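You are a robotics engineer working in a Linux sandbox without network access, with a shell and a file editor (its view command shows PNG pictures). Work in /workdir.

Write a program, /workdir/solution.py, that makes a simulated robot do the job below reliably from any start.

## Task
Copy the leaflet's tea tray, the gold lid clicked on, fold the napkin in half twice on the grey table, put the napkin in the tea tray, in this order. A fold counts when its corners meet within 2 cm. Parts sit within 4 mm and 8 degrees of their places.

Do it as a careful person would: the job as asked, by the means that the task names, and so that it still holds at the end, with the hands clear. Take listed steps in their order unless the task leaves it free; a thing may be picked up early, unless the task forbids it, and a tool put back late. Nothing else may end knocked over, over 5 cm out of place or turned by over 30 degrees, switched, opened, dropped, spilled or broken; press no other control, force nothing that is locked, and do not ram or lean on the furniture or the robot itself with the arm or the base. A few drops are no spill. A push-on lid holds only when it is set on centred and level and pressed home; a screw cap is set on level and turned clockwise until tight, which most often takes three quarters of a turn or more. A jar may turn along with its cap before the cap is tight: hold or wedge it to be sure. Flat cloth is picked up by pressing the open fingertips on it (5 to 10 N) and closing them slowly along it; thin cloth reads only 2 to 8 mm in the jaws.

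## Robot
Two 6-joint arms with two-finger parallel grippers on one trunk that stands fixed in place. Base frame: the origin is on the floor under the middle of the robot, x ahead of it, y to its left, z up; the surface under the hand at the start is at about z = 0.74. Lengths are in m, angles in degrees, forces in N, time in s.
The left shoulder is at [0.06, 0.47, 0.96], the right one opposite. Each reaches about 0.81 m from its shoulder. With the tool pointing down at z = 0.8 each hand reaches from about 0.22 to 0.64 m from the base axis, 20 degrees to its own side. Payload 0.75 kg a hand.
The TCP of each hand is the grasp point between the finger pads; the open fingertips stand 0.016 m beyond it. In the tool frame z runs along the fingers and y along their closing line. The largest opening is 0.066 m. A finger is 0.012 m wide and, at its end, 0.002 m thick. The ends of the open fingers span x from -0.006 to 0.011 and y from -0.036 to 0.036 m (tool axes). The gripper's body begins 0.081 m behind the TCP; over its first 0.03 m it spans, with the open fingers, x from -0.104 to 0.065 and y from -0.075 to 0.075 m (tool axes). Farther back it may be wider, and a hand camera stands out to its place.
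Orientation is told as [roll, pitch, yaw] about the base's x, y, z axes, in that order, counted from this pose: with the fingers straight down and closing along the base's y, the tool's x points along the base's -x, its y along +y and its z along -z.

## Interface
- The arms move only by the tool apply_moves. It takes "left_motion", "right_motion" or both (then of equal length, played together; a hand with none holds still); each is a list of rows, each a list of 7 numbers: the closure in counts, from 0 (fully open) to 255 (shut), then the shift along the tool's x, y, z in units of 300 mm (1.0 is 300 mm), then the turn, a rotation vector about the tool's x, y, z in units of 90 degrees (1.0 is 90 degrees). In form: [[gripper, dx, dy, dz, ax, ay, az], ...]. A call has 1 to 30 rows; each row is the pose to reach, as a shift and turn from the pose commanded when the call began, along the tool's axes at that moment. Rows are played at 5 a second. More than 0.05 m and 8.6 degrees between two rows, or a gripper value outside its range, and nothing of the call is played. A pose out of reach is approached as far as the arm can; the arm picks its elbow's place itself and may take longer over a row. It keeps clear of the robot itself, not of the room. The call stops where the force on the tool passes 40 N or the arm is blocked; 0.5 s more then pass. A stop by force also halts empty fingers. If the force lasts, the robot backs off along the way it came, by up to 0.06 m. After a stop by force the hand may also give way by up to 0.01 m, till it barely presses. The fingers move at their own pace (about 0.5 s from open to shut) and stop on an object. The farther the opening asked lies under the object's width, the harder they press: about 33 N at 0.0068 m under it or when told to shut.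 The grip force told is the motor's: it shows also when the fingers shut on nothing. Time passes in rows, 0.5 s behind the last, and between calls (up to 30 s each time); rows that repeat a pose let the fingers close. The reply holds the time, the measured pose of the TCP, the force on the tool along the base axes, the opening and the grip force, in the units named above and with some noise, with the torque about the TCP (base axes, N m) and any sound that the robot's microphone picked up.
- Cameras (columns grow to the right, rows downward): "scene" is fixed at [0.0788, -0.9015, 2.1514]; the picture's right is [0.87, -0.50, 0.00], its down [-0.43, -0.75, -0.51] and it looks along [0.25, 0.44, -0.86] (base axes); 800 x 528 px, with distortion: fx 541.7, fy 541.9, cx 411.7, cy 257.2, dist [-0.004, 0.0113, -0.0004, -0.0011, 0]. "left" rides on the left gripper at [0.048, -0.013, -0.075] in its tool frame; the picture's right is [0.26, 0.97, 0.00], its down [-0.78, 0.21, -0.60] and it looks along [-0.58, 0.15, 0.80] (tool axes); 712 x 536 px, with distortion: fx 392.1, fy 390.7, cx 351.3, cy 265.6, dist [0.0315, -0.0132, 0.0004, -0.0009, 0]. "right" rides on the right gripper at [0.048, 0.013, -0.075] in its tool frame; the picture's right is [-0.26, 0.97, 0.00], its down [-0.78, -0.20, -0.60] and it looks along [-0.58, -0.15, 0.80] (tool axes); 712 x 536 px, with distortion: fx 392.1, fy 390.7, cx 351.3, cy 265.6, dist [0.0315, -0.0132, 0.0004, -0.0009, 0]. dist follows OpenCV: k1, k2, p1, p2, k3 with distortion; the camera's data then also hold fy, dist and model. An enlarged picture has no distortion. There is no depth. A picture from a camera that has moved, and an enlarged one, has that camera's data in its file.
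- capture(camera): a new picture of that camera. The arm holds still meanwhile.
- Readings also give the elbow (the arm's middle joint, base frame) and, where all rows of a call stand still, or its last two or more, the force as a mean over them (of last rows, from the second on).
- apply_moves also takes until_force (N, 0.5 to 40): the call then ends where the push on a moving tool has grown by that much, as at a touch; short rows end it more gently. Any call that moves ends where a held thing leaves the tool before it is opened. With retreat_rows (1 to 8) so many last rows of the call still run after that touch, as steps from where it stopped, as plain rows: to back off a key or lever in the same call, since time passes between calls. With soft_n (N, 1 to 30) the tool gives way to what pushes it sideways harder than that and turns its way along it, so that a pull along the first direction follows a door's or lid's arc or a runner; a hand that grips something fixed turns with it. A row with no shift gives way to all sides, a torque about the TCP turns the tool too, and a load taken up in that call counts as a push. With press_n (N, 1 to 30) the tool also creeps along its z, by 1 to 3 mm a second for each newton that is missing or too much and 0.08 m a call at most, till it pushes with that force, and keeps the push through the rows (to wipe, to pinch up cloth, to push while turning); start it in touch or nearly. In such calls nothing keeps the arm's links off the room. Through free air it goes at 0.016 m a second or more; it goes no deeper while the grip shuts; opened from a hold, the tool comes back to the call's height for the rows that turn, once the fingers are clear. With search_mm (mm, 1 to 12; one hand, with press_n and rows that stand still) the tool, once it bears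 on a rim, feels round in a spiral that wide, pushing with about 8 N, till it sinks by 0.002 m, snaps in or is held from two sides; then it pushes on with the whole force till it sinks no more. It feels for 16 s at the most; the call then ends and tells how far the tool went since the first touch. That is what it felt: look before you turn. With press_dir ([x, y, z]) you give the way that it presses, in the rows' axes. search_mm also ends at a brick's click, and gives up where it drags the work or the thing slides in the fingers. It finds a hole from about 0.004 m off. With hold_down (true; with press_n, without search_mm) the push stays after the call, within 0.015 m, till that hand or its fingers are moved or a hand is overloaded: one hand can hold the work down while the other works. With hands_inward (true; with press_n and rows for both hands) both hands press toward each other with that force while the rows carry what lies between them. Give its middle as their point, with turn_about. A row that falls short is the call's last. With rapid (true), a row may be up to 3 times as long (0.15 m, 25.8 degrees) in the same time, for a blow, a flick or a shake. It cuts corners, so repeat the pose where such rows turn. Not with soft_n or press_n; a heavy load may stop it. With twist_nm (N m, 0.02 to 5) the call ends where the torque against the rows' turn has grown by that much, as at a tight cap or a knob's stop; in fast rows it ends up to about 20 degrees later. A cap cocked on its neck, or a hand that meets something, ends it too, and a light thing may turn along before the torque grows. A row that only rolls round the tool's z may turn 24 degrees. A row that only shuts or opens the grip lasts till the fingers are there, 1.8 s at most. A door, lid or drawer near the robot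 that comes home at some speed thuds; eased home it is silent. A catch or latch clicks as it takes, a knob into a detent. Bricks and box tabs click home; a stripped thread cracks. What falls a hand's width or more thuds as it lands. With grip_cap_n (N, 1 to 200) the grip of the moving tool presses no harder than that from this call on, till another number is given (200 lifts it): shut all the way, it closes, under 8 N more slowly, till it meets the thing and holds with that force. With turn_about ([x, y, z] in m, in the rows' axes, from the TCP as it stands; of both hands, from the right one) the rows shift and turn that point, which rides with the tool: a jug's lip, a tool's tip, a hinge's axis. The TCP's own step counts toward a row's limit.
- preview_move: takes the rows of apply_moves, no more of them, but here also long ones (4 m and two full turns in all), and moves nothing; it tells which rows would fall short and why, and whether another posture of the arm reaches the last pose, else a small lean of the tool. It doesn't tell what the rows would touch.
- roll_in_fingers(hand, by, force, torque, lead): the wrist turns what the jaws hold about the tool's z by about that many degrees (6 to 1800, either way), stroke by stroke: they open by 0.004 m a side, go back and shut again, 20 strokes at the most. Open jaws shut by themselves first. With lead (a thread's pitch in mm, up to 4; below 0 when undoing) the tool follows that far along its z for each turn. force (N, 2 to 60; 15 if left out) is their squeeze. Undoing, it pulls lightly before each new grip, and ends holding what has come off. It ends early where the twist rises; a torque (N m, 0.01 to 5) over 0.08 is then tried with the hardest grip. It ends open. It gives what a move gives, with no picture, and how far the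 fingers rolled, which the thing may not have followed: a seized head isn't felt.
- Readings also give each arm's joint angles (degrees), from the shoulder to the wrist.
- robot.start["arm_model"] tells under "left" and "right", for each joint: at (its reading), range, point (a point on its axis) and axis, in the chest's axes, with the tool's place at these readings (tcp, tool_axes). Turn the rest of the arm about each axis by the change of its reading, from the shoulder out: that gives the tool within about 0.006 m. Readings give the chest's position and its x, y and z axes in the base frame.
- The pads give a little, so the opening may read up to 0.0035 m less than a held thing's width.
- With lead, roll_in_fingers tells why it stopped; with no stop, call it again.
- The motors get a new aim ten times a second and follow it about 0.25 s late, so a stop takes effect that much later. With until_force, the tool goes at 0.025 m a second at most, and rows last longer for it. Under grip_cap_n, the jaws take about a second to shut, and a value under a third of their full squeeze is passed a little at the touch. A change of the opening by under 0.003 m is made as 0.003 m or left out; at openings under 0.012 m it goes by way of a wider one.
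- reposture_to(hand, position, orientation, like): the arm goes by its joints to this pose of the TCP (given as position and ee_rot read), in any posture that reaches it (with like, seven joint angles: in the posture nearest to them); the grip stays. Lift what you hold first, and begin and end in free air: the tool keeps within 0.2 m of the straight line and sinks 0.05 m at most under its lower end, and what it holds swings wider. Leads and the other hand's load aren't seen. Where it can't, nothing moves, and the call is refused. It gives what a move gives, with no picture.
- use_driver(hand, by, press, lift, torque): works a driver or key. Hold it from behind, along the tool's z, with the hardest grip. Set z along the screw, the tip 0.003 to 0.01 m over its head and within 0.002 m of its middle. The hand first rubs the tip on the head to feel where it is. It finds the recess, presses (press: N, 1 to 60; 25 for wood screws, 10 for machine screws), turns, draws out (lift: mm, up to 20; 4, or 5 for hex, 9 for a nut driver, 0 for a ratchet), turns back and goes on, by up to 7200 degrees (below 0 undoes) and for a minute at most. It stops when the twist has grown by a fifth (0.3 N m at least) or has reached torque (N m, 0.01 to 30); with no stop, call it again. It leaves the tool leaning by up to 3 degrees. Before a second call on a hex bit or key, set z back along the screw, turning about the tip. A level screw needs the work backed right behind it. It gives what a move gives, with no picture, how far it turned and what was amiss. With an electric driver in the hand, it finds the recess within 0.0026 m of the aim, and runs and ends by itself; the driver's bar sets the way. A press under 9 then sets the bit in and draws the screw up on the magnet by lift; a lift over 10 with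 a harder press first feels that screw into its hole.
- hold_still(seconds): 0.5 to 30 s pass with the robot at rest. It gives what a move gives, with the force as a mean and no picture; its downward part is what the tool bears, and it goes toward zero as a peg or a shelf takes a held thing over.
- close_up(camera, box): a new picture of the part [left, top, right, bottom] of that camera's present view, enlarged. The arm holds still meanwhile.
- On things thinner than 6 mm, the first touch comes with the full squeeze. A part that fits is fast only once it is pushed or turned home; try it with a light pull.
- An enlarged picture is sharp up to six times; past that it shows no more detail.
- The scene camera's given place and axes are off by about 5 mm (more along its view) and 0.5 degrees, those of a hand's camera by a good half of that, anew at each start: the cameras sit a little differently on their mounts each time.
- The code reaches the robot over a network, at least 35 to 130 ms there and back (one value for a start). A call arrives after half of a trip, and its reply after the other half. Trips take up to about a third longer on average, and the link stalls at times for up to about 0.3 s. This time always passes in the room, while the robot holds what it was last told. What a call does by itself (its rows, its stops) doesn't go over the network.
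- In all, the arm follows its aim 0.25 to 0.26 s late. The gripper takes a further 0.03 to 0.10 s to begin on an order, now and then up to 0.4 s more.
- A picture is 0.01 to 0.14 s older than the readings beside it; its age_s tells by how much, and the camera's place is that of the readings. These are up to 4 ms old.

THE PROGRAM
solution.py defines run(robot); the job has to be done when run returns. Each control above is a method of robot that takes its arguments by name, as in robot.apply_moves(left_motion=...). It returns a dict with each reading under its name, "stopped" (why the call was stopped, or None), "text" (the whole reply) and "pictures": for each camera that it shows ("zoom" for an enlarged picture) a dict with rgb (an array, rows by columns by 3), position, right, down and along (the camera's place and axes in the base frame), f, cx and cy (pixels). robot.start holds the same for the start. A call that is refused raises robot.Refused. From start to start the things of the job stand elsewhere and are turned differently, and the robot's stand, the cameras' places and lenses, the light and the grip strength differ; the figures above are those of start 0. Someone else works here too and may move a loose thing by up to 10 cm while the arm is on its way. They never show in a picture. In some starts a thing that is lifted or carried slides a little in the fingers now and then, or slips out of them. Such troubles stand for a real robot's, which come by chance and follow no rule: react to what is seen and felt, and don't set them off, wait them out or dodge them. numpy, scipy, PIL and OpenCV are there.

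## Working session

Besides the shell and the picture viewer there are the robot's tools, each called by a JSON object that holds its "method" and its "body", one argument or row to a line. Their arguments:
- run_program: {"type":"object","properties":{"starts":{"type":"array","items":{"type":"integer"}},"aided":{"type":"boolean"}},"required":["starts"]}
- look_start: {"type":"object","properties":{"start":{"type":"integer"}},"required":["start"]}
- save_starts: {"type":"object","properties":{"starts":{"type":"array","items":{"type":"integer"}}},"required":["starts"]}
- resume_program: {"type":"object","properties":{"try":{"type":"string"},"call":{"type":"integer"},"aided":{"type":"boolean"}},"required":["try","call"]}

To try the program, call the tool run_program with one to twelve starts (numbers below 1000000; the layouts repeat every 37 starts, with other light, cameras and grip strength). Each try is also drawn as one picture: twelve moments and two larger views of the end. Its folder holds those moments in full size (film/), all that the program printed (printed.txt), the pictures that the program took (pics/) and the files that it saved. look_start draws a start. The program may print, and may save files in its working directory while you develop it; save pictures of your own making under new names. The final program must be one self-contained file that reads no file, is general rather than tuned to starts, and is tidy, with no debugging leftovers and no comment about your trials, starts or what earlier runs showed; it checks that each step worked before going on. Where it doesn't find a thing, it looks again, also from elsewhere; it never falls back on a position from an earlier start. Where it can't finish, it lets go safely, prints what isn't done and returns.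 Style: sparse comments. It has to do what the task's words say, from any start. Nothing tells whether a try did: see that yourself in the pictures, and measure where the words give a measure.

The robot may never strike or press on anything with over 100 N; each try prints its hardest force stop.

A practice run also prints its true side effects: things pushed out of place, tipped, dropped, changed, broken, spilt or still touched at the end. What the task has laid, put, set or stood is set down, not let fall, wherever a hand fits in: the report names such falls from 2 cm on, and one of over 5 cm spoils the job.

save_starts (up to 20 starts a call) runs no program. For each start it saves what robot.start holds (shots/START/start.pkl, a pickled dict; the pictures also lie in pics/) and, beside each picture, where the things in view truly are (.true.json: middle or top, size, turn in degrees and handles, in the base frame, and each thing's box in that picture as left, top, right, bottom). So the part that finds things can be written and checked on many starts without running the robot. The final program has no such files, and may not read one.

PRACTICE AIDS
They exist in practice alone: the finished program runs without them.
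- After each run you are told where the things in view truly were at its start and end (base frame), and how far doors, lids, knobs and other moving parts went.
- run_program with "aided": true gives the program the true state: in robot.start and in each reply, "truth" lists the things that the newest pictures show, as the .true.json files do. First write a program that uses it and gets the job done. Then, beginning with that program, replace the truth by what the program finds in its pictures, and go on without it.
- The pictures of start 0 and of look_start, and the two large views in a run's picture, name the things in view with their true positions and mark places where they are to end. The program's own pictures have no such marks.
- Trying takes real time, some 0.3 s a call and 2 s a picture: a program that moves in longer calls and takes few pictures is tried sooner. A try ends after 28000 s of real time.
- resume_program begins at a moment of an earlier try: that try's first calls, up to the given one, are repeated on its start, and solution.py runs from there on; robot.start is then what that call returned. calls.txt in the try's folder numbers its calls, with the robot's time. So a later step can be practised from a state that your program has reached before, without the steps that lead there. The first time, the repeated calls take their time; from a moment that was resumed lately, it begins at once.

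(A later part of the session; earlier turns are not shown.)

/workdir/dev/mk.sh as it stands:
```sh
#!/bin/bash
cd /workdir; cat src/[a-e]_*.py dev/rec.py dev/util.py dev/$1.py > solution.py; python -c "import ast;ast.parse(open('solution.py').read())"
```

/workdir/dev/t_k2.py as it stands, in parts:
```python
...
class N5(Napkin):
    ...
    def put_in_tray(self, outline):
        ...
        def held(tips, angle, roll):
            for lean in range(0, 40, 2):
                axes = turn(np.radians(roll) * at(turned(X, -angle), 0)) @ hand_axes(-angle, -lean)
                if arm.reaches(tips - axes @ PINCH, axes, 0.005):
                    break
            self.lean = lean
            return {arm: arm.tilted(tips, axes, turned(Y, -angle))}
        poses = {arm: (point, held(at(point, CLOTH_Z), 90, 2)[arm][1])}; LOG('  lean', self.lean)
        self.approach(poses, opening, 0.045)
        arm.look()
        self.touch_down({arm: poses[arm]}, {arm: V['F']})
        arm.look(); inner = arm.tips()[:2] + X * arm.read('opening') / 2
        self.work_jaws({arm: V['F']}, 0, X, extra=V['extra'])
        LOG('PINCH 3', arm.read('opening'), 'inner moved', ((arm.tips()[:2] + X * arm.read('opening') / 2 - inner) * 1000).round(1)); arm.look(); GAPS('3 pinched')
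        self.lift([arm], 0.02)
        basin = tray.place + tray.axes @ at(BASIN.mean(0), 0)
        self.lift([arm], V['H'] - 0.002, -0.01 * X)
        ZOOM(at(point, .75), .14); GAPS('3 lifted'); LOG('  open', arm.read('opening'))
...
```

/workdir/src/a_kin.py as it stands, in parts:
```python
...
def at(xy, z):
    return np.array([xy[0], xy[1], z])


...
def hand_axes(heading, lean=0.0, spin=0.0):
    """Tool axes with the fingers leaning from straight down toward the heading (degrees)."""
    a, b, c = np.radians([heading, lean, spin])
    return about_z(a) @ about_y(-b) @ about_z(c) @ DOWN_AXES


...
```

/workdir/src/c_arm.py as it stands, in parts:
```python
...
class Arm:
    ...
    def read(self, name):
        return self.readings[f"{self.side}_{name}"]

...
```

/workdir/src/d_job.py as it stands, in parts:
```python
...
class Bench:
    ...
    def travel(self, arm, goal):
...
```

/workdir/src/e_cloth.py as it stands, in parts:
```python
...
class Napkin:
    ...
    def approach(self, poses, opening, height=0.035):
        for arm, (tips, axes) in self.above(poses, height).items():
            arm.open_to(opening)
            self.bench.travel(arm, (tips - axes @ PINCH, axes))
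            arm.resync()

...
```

```bash
cd /workdir && sed -i 's/for lean in range(0, 40, 2):/for lean in range(int(angle \/ 5), 40, 2):/; s/if arm.reaches(tips - axes @ PINCH, axes, 0.005):/if arm.reaches(tips - axes @ PINCH, axes, 0.005) and arm.span(tips + 0.04 * UP - axes @ PINCH, axes) < REACH - 0.005:/; s/yc=.075/yc=.065/' dev/t_k2.py && for k in 0 2 8; do K=$k python dev/m4.py 49 t_k2 2>&1 | grep -v "DRAWN IN" | tail -26 | cut -c1-200;  K=$k python dev/m4.py 49 t_k2 2>&1 | grep "DRAWN IN" | awk '{print $3,$4}' | uniq -c; done; cat dev/m4.py | head -60
```

```text
[50 116]   length 1 342
[50 116]   bulge -0.9 crease -3.0 width 172 skew 1.7
[50 116] FOLD 1 [[344.0, 110.0, 1055.0], [417.0, -331.0, 935.0]] [-10, 0]
[53 123]   edge seen 2.2
[59 133]   inset 9.8 5.0
[59 133]   pressed [[-5.8, 5.4], [-4.0, -11.0]]
[61 138] 2 pinched [[446.0, 62.0, 740.0], [307.0, 40.0, 743.0]] [4, 39]
[61 138]   open [0.002, 0.002] [[-9.8, 9.2], [-4.0, -10.9]]
[64 149] 2 hang0 [[448.0, 71.0, 929.0], [307.0, 72.0, 929.0]] [6, 40]
[64 149]   open [0.002, 0.002] [0, 0]
[66 170] 2 hang1 [[595.0, 136.0, 905.0], [595.0, -6.0, 905.0]] [22, 14]
[67 175] 2 laid [[380.0, 136.0, 755.0], [380.0, -6.0, 755.0]] [10, 0]
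[67 175]   tilts [-22, -18] [-10, 0]
[75 199] FOLD 2 [[417.0, 331.0, 935.0], [442.0, -99.0, 1006.0]] [0, -2]
[75 199] SPREAD None
[75 199]   crease from base [[-26.0, -87.0], [-28.0, 83.0]]
[75 199]   lean 18
[84 218] PINCH 3 0.002 inner moved [ 0.  -1.3]
[85 218] 3 pinched [[417.0, 331.0, 935.0], [395.0, 49.0, 741.0]] [0, 0]
[87 221] 3 lifted [[417.0, 331.0, 935.0], [385.0, 49.0, 770.0]] [0, 0]
[87 221]   open 0.002
[88 227] 3 turned [[417.0, 331.0, 935.0], [395.0, -131.0, 773.0]] [0, -2]
[90 233] 3 laid [[417.0, 331.0, 935.0], [408.0, -369.0, 760.0]] [0, 0]
[94 239] IN TRAY [[417.0, 331.0, 935.0], [416.0, -288.0, 881.0]] [0, -18]
[94 239] SPREAD END None
real 14.923303842544556 sim 239.0000000000001 calls 94
    540 right 75
[50 116]   length 1 342
[50 116]   bulge -0.9 crease -3.0 width 172 skew 1.7
[50 116] FOLD 1 [[344.0, 110.0, 1055.0], [417.0, -331.0, 935.0]] [-10, 0]
[53 123]   edge seen 2.2
[59 133]   inset 9.8 5.0
[59 133]   pressed [[-5.8, 5.4], [-4.0, -11.0]]
[61 138] 2 pinched [[446.0, 62.0, 740.0], [307.0, 40.0, 743.0]] [4, 39]
[61 138]   open [0.002, 0.002] [[-9.8, 9.2], [-4.0, -10.9]]
[64 149] 2 hang0 [[448.0, 71.0, 929.0], [307.0, 72.0, 929.0]] [6, 40]
[64 149]   open [0.002, 0.002] [0, 0]
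[66 170] 2 hang1 [[595.0, 135.0, 905.0], [595.0, -6.0, 905.0]] [42, 14]
[67 175] 2 laid [[380.0, 136.0, 755.0], [380.0, -6.0, 755.0]] [42, 0]
[67 175]   tilts [-42, -18] [-42, 0]
[77 211] FOLD 2 [[417.0, 331.0, 935.0], [442.0, -99.0, 1006.0]] [0, -2]
[77 211] SPREAD None
[77 211]   crease from base [[-26.0, -87.0], [-28.0, 83.0]]
[77 211]   lean 18
[86 230] PINCH 3 0.002 inner moved [ 0.  -1.3]
[87 230] 3 pinched [[417.0, 331.0, 935.0], [395.0, 49.0, 741.0]] [0, 0]
[89 233] 3 lifted [[417.0, 331.0, 935.0], [385.0, 49.0, 770.0]] [0, 0]
[89 233]   open 0.002
[90 240] 3 turned [[417.0, 331.0, 935.0], [395.0, -131.0, 773.0]] [0, 0]
[92 246] 3 laid [[417.0, 331.0, 935.0], [408.0, -369.0, 760.0]] [0, 0]
[96 252] IN TRAY [[417.0, 331.0, 935.0], [416.0, -288.0, 881.0]] [0, -18]
[96 252] SPREAD END None
real 12.653326749801636 sim 251.60000000000008 calls 96
    540 right 77
[50 116]   length 1 342
[50 116]   bulge -0.9 crease -3.0 width 172 skew 1.7
[50 116] FOLD 1 [[344.0, 110.0, 1055.0], [417.0, -331.0, 935.0]] [-10, 0]
[53 123]   edge seen 2.2
[59 133]   inset 9.8 5.0
[59 133]   pressed [[-5.8, 5.4], [-4.0, -11.0]]
[61 138] 2 pinched [[446.0, 62.0, 740.0], [307.0, 40.0, 743.0]] [4, 39]
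[61 138]   open [0.002, 0.002] [[-9.8, 9.2], [-4.0, -10.9]]
[64 149] 2 hang0 [[448.0, 71.0, 929.0], [307.0, 72.0, 929.0]] [6, 40]
[64 149]   open [0.002, 0.002] [0, 0]
[66 170] 2 hang1 [[595.0, 135.0, 905.0], [595.0, -6.0, 905.0]] [42, 14]
[67 175] 2 laid [[380.0, 136.0, 755.0], [380.0, -6.0, 755.0]] [42, 11]
[67 175]   tilts [-42, -18] [-42, -15]
[77 212] FOLD 2 [[417.0, 331.0, 935.0], [442.0, -99.0, 1006.0]] [0, -2]
[77 212] SPREAD None
[77 212]   crease from base [[-26.0, -87.0], [-28.0, 83.0]]
[77 212]   lean 18
[86 230] PINCH 3 0.002 inner moved [ 0.6 -0.7]
[87 230] 3 pinched [[417.0, 331.0, 935.0], [401.0, 50.0, 741.0]] [0, 0]
[89 234] 3 lifted [[417.0, 331.0, 935.0], [391.0, 50.0, 770.0]] [0, 0]
[89 234]   open 0.002
[90 240] 3 turned [[417.0, 331.0, 935.0], [397.0, -129.0, 773.0]] [0, 0]
[92 246] 3 laid [[417.0, 331.0, 935.0], [408.0, -369.0, 760.0]] [0, 0]
[96 252] IN TRAY [[417.0, 331.0, 935.0], [416.0, -288.0, 881.0]] [0, -18]
[96 252] SPREAD END None
real 13.952193260192871 sim 252.00000000000006 calls 96
    558 right 77
exec(open('/workdir/dev/lab.py').read()); exec(open('/workdir/dev/mock.py').read()); exec(open('/workdir/dev/util.py').read())
for f in ('c_arm','d_job','e_cloth'): exec(compile(open(f'/workdir/src/{f}.py').read(),f,'exec'))
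exec(compile(open('/workdir/dev/%s.py'%sys.argv[2]).read(),sys.argv[2],'exec'))
import os
if 'K' in os.environ: KK=int(os.environ['K'])
m=Mock(int(sys.argv[1])); t0=time.time()
def LOG(*a): print('[%d %.0f]'%(m.n,m.t),*a)
def zoom_at(*a): pass
def nap(*a): pass
def own(r): return None
def gaps(r,tag): LOG(tag,[(a.tips()*1000).round().tolist() for a in r.bench.arms],[round(float(np.degrees(np.arcsin(a.pose()[1][0,2])))) for a in r.bench.arms])
_grip=m.grip
def grip(h,g): _grip(h,g); m.op[h]=max(m.op[h],.002)
m.grip=grip
def rect(c,hx,hy): m.nap=np.c_[np.array(c)+box_corners([-hx,-hy],[hx,hy]),[.741]*4]
def wrap(name,after):
    f=getattr(Napkin,name)
    def g(s,*a,**k): r=f(s,*a,**k); after(*a); return r
    setattr(Napkin,name,g)
wrap('spin',lambda c,d,g,a,*k:rect(g,.1715 if k[0]>.08 else .086,.086))
_pe=Napkin.pinch_end
def pe(s,*a):
    global orange
    o=orange; orange=lambda v,c:-np.ones(c.shape[:-1]) if c.shape[:2]==(5,5) else o(v,c)
    try: return _pe(s,*a)
    finally: orange=o
Napkin.pinch_end=pe
_di=Arm.drawn_in
def di(s,p,ax):
    q=_di(s,p,ax)
    if norm(q[0]-p)>.002: print('DRAWN IN',s.side,m.n,(p*1000).round(),round(norm(q[0]-p)*1000))
    return q
Arm.drawn_in=di
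def _box(x,y,z,d=.008): return np.stack(np.meshgrid(*[np.linspace(a,b,2+int((b-a)/d)) for a,b in(x,y,z)]),-1).reshape(-1,3)
_body=np.vstack([_box((-.028,.028),(-.075,.075),(-.111,-.075)),_box((-.104,-.02),(-.022,.022),(-.16,-.1)),_box((.03,.065),(-.025,.025),(-.09,-.06)),_box((-.03,.03),(-.035,.035),(-.21,-.11))])
from scipy.spatial import cKDTree
_go=m.go; low=[1,0]
def go2(h,pose):
    _go(h,pose); P=[]
    for k in('left','right'):
        t=m.tool(k); P.append(t[0]+np.vstack([_body,hand_points(m.op[k])[:108]])@t[1].T)
    d=cKDTree(P[0]).query(P[1])[0].min() if norm(P[0].mean(0)-P[1].mean(0))<.35 else 1
    if d<.02 and (m.n!=low[1] or d<low[0]-.003): print('HANDGAP',m.n,round(d*1000)); low[:]=d,m.n
    if np.degrees(m.q[h][4])<14: print('Q5',h,m.n,np.degrees(m.q[h]).round())
m.go=go2
main(m)
print('real',time.time()-t0,'sim',m.t,'calls',m.n)
```

```bash
cd /workdir && cat src/d_job.py
```

```text
PARTS_AREA = (0.2, 0.0), (0.84, 0.66)


def clearance(points, things):
    """The least distance from points to the things, taken as cylinders."""
    least = 1.0
    for thing in things:
        offsets = points - thing.place
        z = offsets @ thing.axis
        out = np.sqrt(np.maximum((offsets ** 2).sum(-1) - z ** 2, 0)) - thing.kind.radius
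        up = np.maximum(z - thing.kind.height, -z)
        least = min(least, np.where((out > 0) & (up > 0), np.hypot(out, up), np.maximum(out, up)).min())
    return least


class Held:
    """A part in the fingers, with its pose in the tool frame."""

    def __init__(self, kind, local):
        self.kind, self.local = kind, local

    def seen_from(self, tool):
        fit = Fit(*compose(tool, self.local))
        fit.kind = self.kind
        return fit

    def tool_for(self, place, axis, axes):
        """The tool's pose, as near the given axes as can be, that stands the part on a place."""
        axes = swing(axes @ self.local[1][:, 2], axis) @ axes
        return place - axes @ self.local[0], axes


class Bench:
    """The two arms and what they know of the table."""

    def __init__(self, robot):
        readings = dict(robot.start)
        self.left, self.right = self.arms = [Arm(robot, readings, side) for side in ("left", "right")]
        self.tray = Thing(None)
        self.loose, self.placed, self.landmarks = [], [], [self.tray]

    def calibrate(self):
        calibrate(self.arms, self.landmarks)

    def doubt(self, arm):
        """How far the tilt of the arm's camera may be off."""
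        count = sum(1 if thing.kind else 3 for thing in self.landmarks for look in thing.looks if look[0] is arm)
        return 0.05 if count < 8 else 0.02

    def obstacles(self, but=None):
        return [thing for thing in self.loose + self.placed if thing is not but]

    def free(self, pose):
        """Whether the open hand at that pose keeps off the things, the tray and the robot's own body."""
        points = pose[0] + hand_points(FULL_OPENING) @ pose[1].T
        over_tray = np.all(abs((points - self.tray.place) @ self.tray.axes[:, :2]) < TRAY_HALF + 0.01, 1)
        return clearance(points, self.obstacles()) > 0.01 and np.all(points[over_tray, 2] > TABLE_Z + TRAY_HEIGHT + 0.01) and points[:, 0].min() > 0.165

    def route(self, arm, goal, margin=0.014):
        """The lowest way to a pose, up, across and down, that keeps the hand and its load off everything."""
        start, points = arm.pose(), hand_points(FULL_OPENING if arm.held is None else arm.read("opening"))
        if arm.held:
            points = np.vstack([points, arm.held.local[0] + body_points(arm.held.kind) @ arm.held.local[1].T])
        across = np.cross(unit(at(goal[0] - start[0], 0)), UP)
        middle = turn(turn_vector(goal[1] @ start[1].T) / 2) @ start[1]
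        for lift in np.arange(0, 0.2, 0.015):
            for aside in (0, 0.05, -0.05, 0.1, -0.1):
                lows = [TABLE_Z + TRAY_HEIGHT * (p[1] < -0.1) + 0.012 - (points @ axes.T)[:, 2].min() + lift for p, axes in (start, goal)]
                ends = [(at(p, max(p[2], *lows)), axes) for p, axes in (start, goal)]
                stops = [ends[0]] + [((ends[0][0] + ends[1][0]) / 2 + aside * across, middle)] * bool(aside) + [ends[1]]
                poses = arm.line(stops[1:], 0.02, stops[0])
                if all(arm.reaches(*pose) and pose[0][0] > 0.23 for pose in poses):
                    if clearance(np.vstack([p + points @ axes.T for p, axes in poses[1:-1] or poses]), self.obstacles()) > margin:
                        return stops[int(norm(ends[0][0] - start[0]) < 0.002):] + [goal] * bool(norm(ends[1][0] - goal[0]) > 1e-6)
        return None

    def travel(self, arm, goal):
        stops = self.route(arm, goal) or self.route(arm, goal, 0.002)
        if stops is None:
            stops = [(at(arm.pose()[0], max(arm.pose()[0][2], 0.95)), arm.pose()[1]), self.rest_pose(arm, 0.97),
                     (at(goal[0], max(goal[0][2], 0.95)), goal[1]), goal]
        reply = arm.move(*stops)
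        self.check_hold(arm)
        if reply["stopped"]:
            raise Trouble(f"the {arm.side} arm was stopped on its way: {reply['stopped']}")

    def check_hold(self, arm):
        if arm.held and arm.read("opening") < arm.held.kind.width * 0.6 - 0.004:
            name, arm.held = arm.held.kind.name, None
            raise Trouble(f"the {name} slipped out")

    @staticmethod
    def rest_pose(arm, z=0.95):
        return np.array([0.42, 0.33 * arm.outward, z]), hand_axes(-20 * arm.outward)

    def park(self, arm):
        if arm.pose()[0][1] * arm.outward < 0.25:
            self.travel(arm, self.rest_pose(arm))

    @staticmethod
    def view_pose(arm, point, distance, swivel=0):
        """A pose from which the point shows clear of the fingers, from as straight above as the arm can."""
        ray = unit(np.array([0.002, 0, 0.06]) - arm.camera[0])
        for lean in range(-18, 50, 4):
            axes = hand_axes(arm.bearing(point) + swivel, lean)
            place = point - axes @ (arm.camera[0] + distance * ray)
            if arm.reaches(place, axes, 0.01) and place[0] > 0.24:
                return place, axes
        return None

    def notice(self, view, low, high):
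        """Enters the loose parts that a picture shows within an area."""
        doubt = self.doubt(view.arm)
        wanted = list(PARTS)
        for thing in self.placed + [view.arm.held] * bool(view.arm.held):
            wanted.remove(thing.kind)
        seen = []
        for fit in view.find_parts(dict.fromkeys(wanted), low, high, doubt, self.placed):
            if any(norm((fit.place - thing.place)[:2]) < 0.035 for thing in self.placed):
                continue
            same = [thing for thing in self.loose if thing.kind is fit.kind and thing not in seen]
            same.sort(key=lambda thing: norm((thing.place - fit.place)[:2]))
            known = same and any(look[0] is view.arm for look in same[0].looks)
            if same and norm((same[0].place - fit.place)[:2]) < (0.004 + 1.6 * doubt * norm(fit.place - view.eye) + 0.015 * (not known)):
                thing = same[0]
            else:
                if same and len(same) + sum(thing.kind is fit.kind for thing in seen) >= wanted.count(fit.kind):
                    self.loose.remove(same[0])
                thing = Thing(fit.kind)
                self.loose.append(thing)
                self.landmarks.append(thing)
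            thing.seen(view, fit)
            seen.append(thing)
        self.calibrate()
        return seen

    def search(self, arm, low, high, found, distance=0.36):
        """Looks over an area, from the pose that shows most that is unseen, till found() or all is seen."""
        cells = np.array([(x, y, TABLE_Z + 0.02) for x in np.arange(low[0], high[0], 0.025) for y in np.arange(low[1], high[1], 0.025)])
        need = np.ones(len(cells))
        poses = [self.view_pose(arm, cell, distance, swivel) for cell in cells[::11] for swivel in (-35, 0, 35)]
        poses = [pose for pose in poses if pose]
        steep = [unit(compose(pose, arm.camera)[0] - cells)[:, 2] for pose in poses]
        shown = [(arm.margins(pose, cells) > 0.03) * np.clip(3 * sine - 1.6, 0, 0.9) for pose, sine in zip(poses, steep)]
        for _ in range(10):
            if found() or not poses:
                break
            gains = np.array(shown) @ need
            best = int(np.argmax(gains))
            if gains[best] < 4:
                break
            need *= 1 - shown.pop(best)
            self.travel(arm, poses.pop(best))
            self.notice(arm.look(), low, high)
        return found()

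    def find_tray(self):
        arm = self.right
        for point in ((0.45, -0.38), (0.5, -0.28), (0.5, -0.5), (0.38, -0.2), (0.58, -0.4)):
            self.travel(arm, self.view_pose(arm, at(point, TABLE_Z), 0.38))
            view = arm.look()
            fit = view.find_tray(self.doubt(arm))
            if fit and fit.share > 0.6 and fit.count > 200:
                self.tray.seen(view, fit)
                self.calibrate()
                break
        else:
            raise Trouble("the tray was not found")
        for offset, distance, swivel in (((0.08, -0.06), 0.22, -30), ((0.08, 0.09), 0.2, 25)):
            pose = self.view_pose(arm, self.tray.place + self.tray.axes @ at(offset, TRAY_HEIGHT), distance, swivel)
            if pose:
                self.travel(arm, pose)
                self.see_tray(arm.look(), 2)

    def see_tray(self, view, slack=1.0):
        things = self.obstacles() + ([view.arm.held.seen_from(view.tool)] if view.arm.held else [])
        mark = self.tray.axes.T @ (view.tool[0] - self.tray.place) * [1, 1, 0]

        def edges(place, axes, eye):
            return tray_edges(place - axes @ mark, axes, eye)

        spread = np.array([0.003, 0.003, 0.002, 0.008, 0.008, 0.01]) * slack
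        fit = view.fit(edges, self.tray.place + self.tray.axes @ mark, self.tray.axes, spread, things, TRAY_TINT)
        fit.place = fit.place - fit.axes @ mark
        if fit.share < 0.45 or fit.count < 30:
            return None
        if fit.count > 100:
            self.tray.seen(view, fit)
            self.calibrate()
        return fit

    @staticmethod
    def grasp_pose(kind, place, heading, lean):
        axes = hand_axes(heading, lean)
        return place + max(kind.grasp, 0.003 + 0.006 * abs(np.sin(np.radians(lean)))) * UP - axes @ PINCH, axes

    def grasp_costs(self, arm, kind, place, lean, opening, things):
        """For each heading at which the hand can hold the part at that place: (cost, heading)."""
        points, costs = hand_points(opening), []
        for swivel in range(-120, 121, 10):
            tool, axes = self.grasp_pose(kind, place, arm.bearing(place) + swivel, lean)
            if arm.reaches(tool, axes, 0.008) and arm.reaches(tool + 0.04 * UP, axes, 0.004):
                hand = tool + points @ axes.T
                room = clearance(np.vstack([hand, hand + 0.025 * UP, hand - 0.03 * axes[:, 2]]), things)
                if room > 0.001 and hand[points[:, 2] < 0, 2].min() > TABLE_Z + 0.008:
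                    tight = max(0.016 - room, 0) / 0.003
                    straight = max(0.45 - inverse(arm.side, tool, axes)[4], 0) / 0.1
                    stretch = max(arm.span(tool, axes) - 0.57, 0) / 0.015
                    costs.append((tight ** 2 + straight ** 2 + stretch ** 2 + (swivel / 60) ** 2, arm.bearing(place) + swivel))
        return costs

    def plan(self, arm, thing, goals):
        """The lean and headings with which the arm takes the part and sets it on one of the goals (place, cost)."""
        kind, things, best = thing.kind, self.obstacles(thing), None
        for lean in (0, 5, 10, 15, 20, 25, 30, 35, 40, 45, 50):
            if best and best[0] < (lean / 14) ** 2:
                break
            takes = self.grasp_costs(arm, kind, thing.place, lean, min(kind.width + 0.02, FULL_OPENING), things)
            for place, cost in goals if takes else ():
                near = [other for other in things if norm((other.place - place)[:2]) > 0.01]
                for put, heading in self.grasp_costs(arm, kind, place, lean, kind.width + 0.006, near):
                    total = (lean / 14) ** 2 + min(takes)[0] + cost + put
                    if best is None or total < best[0]:
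                        best = total, lean, min(takes)[1], place, heading
        return best and best[1:]

    def spots(self, arm, thing):
        """Free places between the arms where a part can wait for the other hand, with their costs."""
        other, spots = self.arms[arm is self.left], []
        for x in (0.36, 0.39, 0.42, 0.46):
            for y in (-0.06, -0.03, 0.0, 0.03):
                place = np.array([x, y, TABLE_Z])
                room = clearance(place[None] + 0.005 * UP, self.obstacles(thing))
                inside = self.napkin_depth(place)
                if room > 0.07 and abs(inside) > 0.035:
                    stretch = max(norm((place - other.shoulder)[:2]) - 0.55, 0) / 0.025
                    spots.append((place + 0.0015 * (inside > 0) * UP, stretch ** 2 + max(0.13 - room, 0) * 30))
        return spots

    def napkin_depth(self, place):
        corners = self.napkin
        return min(cross(unit(b - a), place[:2] - a) for a, b in zip(corners, np.roll(corners, -1, 0)))

    def see_held(self, view, slack=1.0):
        held = view.arm.held
        guess = held.seen_from(view.tool)
        fit = view.fit_part(held.kind, guess.place, guess.axis, np.array([0.002, 0.002, 0.002, 0.04, 0.04, 0]) * slack)
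        if fit.share < 0.5 and slack < 2:
            return self.see_held(view, 3)
        if fit.share > 0.4:
            held.local = relative(view.tool, (fit.place, fit.axes))
        LOG(f"   held {held.kind.name} share {fit.share:.2f} n {fit.count} at {np.round(held.local[0] * 1000, 1)} tilt {np.round(np.degrees(fit.axis[:2]), 1)}")
        return fit.share > 0.4

    def take(self, arm, thing, goals):
        """Picks the part up, and returns the goal and the hand's axes for setting it down."""
        kind = thing.kind
        arm.open_to(FULL_OPENING)
        for _ in range(4):
            plan = self.plan(arm, thing, goals)
            if not plan:
                raise Trouble(f"the {arm.side} hand cannot get at the {kind.name}")
            lean, heading, goal, goal_heading = plan
            tool, axes = self.grasp_pose(kind, thing.place, heading, lean)
            back = max(kind.height - kind.grasp + 0.022, 0.04)
            above = back * UP - 0.03 * at(axes[:, 2], 0) - 0.012 * axes[:, 0]
            self.travel(arm, arm.drawn_in(tool + above, axes))
            arm.resync()
            view = arm.look()
            expected = thing.place
            seen = self.notice(view, expected[:2] - 0.13, expected[:2] + 0.13)
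            same = [other for other in seen if other.kind is kind and (other is thing or thing not in self.loose)]
            if not same:
                self.loose = [other for other in self.loose if other is not thing]
                raise Trouble(f"the {kind.name} is not where it was")
            thing = same[0]
            LOG(f"  take {kind.name} {arm.side} lean {lean} heading {heading:.0f} off {np.round((thing.last_seen()[0] - expected) * 1000, 1)}")
            if norm((thing.place - expected)[:2]) < 0.012:
                break
        else:
            raise Trouble(f"the {kind.name} does not stay put")
        place = thing.last_seen()[0]
        tool, axes = self.grasp_pose(kind, place, heading, lean)
        arm.open_to(kind.width + 0.02)
        over = tool + (kind.height - kind.grasp + 0.005) * UP
        arm.move((over, axes), step=0.015)
        arm.settle(over, axes, 0.0015, 2)
        arm.move((tool, axes), step=0.012)
        arm.settle(tool, axes, 0.0012, 2)
        LOG(f"   miss {np.round(axes.T @ (arm.pose()[0] - tool) * 1000, 1)}")
        local = relative(arm.pose(), (place, np.eye(3)))
        arm.set_opening(0)
        self.loose.remove(thing)
        LOG(f"   opening {arm.read('opening')} force {arm.read('finger_force')}")
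        if abs(arm.read("opening") + 0.0015 - kind.width) > 0.005:
            arm.set_opening(kind.width + 0.02)
            arm.move((tool + above, axes), step=0.015)
            raise Trouble(f"the grasp missed the {kind.name}")
        arm.held = Held(kind, (local[0] - [0, (local[0] + local[1][:, 2] * kind.grasp)[1], 0], local[1]))
        arm.move((tool + 0.015 * UP, axes), step=0.01)
        self.check_hold(arm)
        return goal, hand_axes(goal_heading, lean)

    def let_go(self, arm, extra):
        """Opens a little, and lifts the hand clear of the part."""
        kind, (place, axes) = arm.held.kind, arm.pose()
        arm.relax()
        arm.set_opening(kind.width + extra)
        arm.held = None
        arm.move((place + (kind.height - kind.grasp + 0.008) * UP, axes), step=0.012)
        arm.open_to(FULL_OPENING)
        arm.move((place + max(kind.height - kind.grasp + 0.03, 0.045) * UP - 0.03 * at(axes[:, 2], 0) - 0.012 * axes[:, 0], axes))
        arm.resync()

    def set_down(self, arm, place, axes):
        held = arm.held
        tool, axes = held.tool_for(place, UP, axes)
        self.travel(arm, (tool + 0.016 * UP, axes))
        self.see_held(arm.look())
        tool, axes = held.tool_for(place, UP, axes)
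        arm.move((tool + 0.006 * UP, axes), (tool - 0.005 * UP, axes), step=0.004)
        self.check_hold(arm)
        LOG(f"   set down {np.round((arm.pose()[0] - tool) * 1000, 1)} F {arm.read('wrist_force')}")
        thing = Thing(held.kind)
        thing.place = at(held.seen_from(arm.pose()).place, TABLE_Z)
        self.let_go(arm, 0.014)
        self.loose.append(thing)
        self.landmarks.append(thing)
        self.notice(arm.look(), place[:2] - 0.05, place[:2] + 0.05)

    def seat(self, arm, seat, drop, axes):
        """Sets the held part into its seat, given in the tray's frame, which it enters by drop."""
        held, tray = arm.held, (self.tray.place, self.tray.axes)
        tool, axes = held.tool_for(tray[0] + tray[1] @ seat, UP, axes)
        self.travel(arm, (tool + (drop + 0.014) * UP, axes))
        for gap in (0.005, 0.003, 0.003):
            view = arm.look()
            self.see_held(view)
            fit = self.see_tray(view)
            LOG(f"   tray {fit and (round(fit.share, 2), fit.count, np.round((fit.place + fit.axes @ seat - tray[0] - tray[1] @ seat) * 1000, 1))}")
            if fit:
                local = relative(view.tool, (fit.place, fit.axes))
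                tray = compose(arm.pose(), local)
            tool, axes = held.tool_for(tray[0] + tray[1] @ seat, UP, axes)
            miss = held.seen_from(arm.pose()).place - tray[0] - tray[1] @ seat
            LOG(f"   over seat {np.round(miss * 1000, 1)}")
            if gap < 0.005 and norm(miss[:2]) < 0.001:
                break
            arm.settle(tool + (drop + gap) * UP, axes, 0.0006)
            self.check_hold(arm)
        arm.move((tool - 0.004 * UP, axes), step=0.003)
        self.check_hold(arm)
        LOG(f"   seated {np.round((arm.pose()[0] - tool) * 1000, 1)} F {arm.read('wrist_force')}")
        if arm.pose()[0][2] - tool[2] > drop / 2:
            reply = arm.feel([[arm.grip] + [0] * 6] * 3, press_n=10, search_mm=4, press_dir=(axes.T @ -UP).tolist())
            LOG(f"   searched {np.round((arm.pose()[0] - tool) * 1000, 1)} {reply['stopped']} | {reply['text'][-300:]}")
        if held.kind is GOLD_LID:
            reply = arm.feel([[arm.grip] + [0] * 6] * 10, press_n=26, press_dir=(axes.T @ -UP).tolist())
            LOG(f"   pressed {np.round((arm.pose()[0] - tool) * 1000, 1)} {reply['stopped']} | {reply['text'][-300:]}")
        self.let_go(arm, 0.008)
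        thing = Thing(held.kind, TABLE_Z + seat[2])
        thing.place = self.tray.place + self.tray.axes @ seat
        self.placed.append(thing)
        view = arm.look()
        fit = view.fit_part(held.kind, tray[0] + tray[1] @ seat, UP, [0.002, 0.002, 0.003, 0.05, 0.05, 0], self.obstacles(thing) if held.kind in (CUP, POT, CADDY) else ())
        tray = self.see_tray(view)
        if tray:
            top = tray.axes.T @ (fit.place + fit.axes @ thing.mark - tray.place) - thing.mark
            LOG(f"   after share {fit.share:.2f} off {np.round((top - seat) * 1000, 1)} tilt {np.round(np.degrees(tray.axes.T @ fit.axis)[:2], 1)}")
            thing.seat = at(top, seat[2])
        else:
            thing.seat = seat
        return thing

    def install(self, kind, seat, drop):
        for _ in range(6):
            try:
                def found():
                    return [thing for thing in self.loose if thing.kind is kind]
                if not found() and not self.search(self.left, *PARTS_AREA, found):
                    raise Trouble(f"the {kind.name} was not found")
                thing = min(found(), key=lambda thing: thing.place[1])
                goals = [(self.tray.place + self.tray.axes @ seat, 0)]
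                if norm((thing.place - self.right.shoulder)[:2]) < 0.64 and self.plan(self.right, thing, goals):
                    self.park(self.left)
                    return self.seat(self.right, seat, drop, self.take(self.right, thing, goals)[1])
                self.park(self.right)
                self.set_down(self.left, *self.take(self.left, thing, self.spots(self.left, thing)))
            except Trouble as trouble:
                print(trouble)
        raise Trouble(f"the {kind.name} is not in its place")

    def lay_tray(self):
        floor = TRAY_HEIGHT - SOCKET_DEPTH
        cup = self.install(CUP, at(SOCKETS[0], floor), SOCKET_DEPTH)
        self.install(CUP, at(SOCKETS[1], floor), SOCKET_DEPTH)
        self.install(STRAINER, cup.seat + 0.028 * UP, 0.026)
        pot = self.install(POT, at(SOCKETS[2], floor), SOCKET_DEPTH)
        caddy = self.install(CADDY, at(SOCKETS[3], floor), SOCKET_DEPTH)
        self.install(POT_LID, pot.seat + 0.068 * UP, 0.007)
        self.install(GOLD_LID, caddy.seat + 0.056 * UP, 0.011)

    def begin(self):
        for arm in self.arms:
            arm.resync()
        self.find_tray()
        self.search(self.left, *PARTS_AREA, lambda: len(self.loose) == len(PARTS) and self.doubt(self.left) < 0.03)
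```

```bash
cd /workdir && python - <<'EOF'
s=open('dev/t_k2.py').read()
s=s.replace("        self.approach(poses, opening, 0.045)\n","        self.bench.travel(arm, (at(point - 0.08 * Y, 0.85), hand_axes(0)))\n        self.approach(poses, opening, 0.045)\n")
open('dev/t_k2.py','w').write(s)
EOF
for k in 2; do K=$k python dev/m4.py 49 t_k2 2>&1 | tail -16 | cut -c1-200; done; dev/mk.sh t_k2
```

```text
[66 170] 2 hang1 [[595.0, 135.0, 905.0], [595.0, -6.0, 905.0]] [42, 14]
[67 175] 2 laid [[380.0, 136.0, 755.0], [380.0, -6.0, 755.0]] [42, 0]
[67 175]   tilts [-42, -18] [-42, 0]
[77 211] FOLD 2 [[417.0, 331.0, 935.0], [442.0, -99.0, 1006.0]] [0, -2]
[77 211] SPREAD None
[77 211]   crease from base [[-26.0, -87.0], [-28.0, 83.0]]
[77 211]   lean 18
[86 228] PINCH 3 0.002 inner moved [ 0.  -1.3]
[87 228] 3 pinched [[417.0, 331.0, 935.0], [395.0, 49.0, 741.0]] [0, 0]
[89 231] 3 lifted [[417.0, 331.0, 935.0], [385.0, 49.0, 770.0]] [0, 0]
[89 231]   open 0.002
[90 238] 3 turned [[417.0, 331.0, 935.0], [395.0, -131.0, 773.0]] [0, 0]
[92 244] 3 laid [[417.0, 331.0, 935.0], [408.0, -369.0, 760.0]] [0, 0]
[96 250] IN TRAY [[417.0, 331.0, 935.0], [416.0, -288.0, 881.0]] [0, -18]
[96 250] SPREAD END None
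real 12.535932064056396 sim 249.80000000000007 calls 96
```

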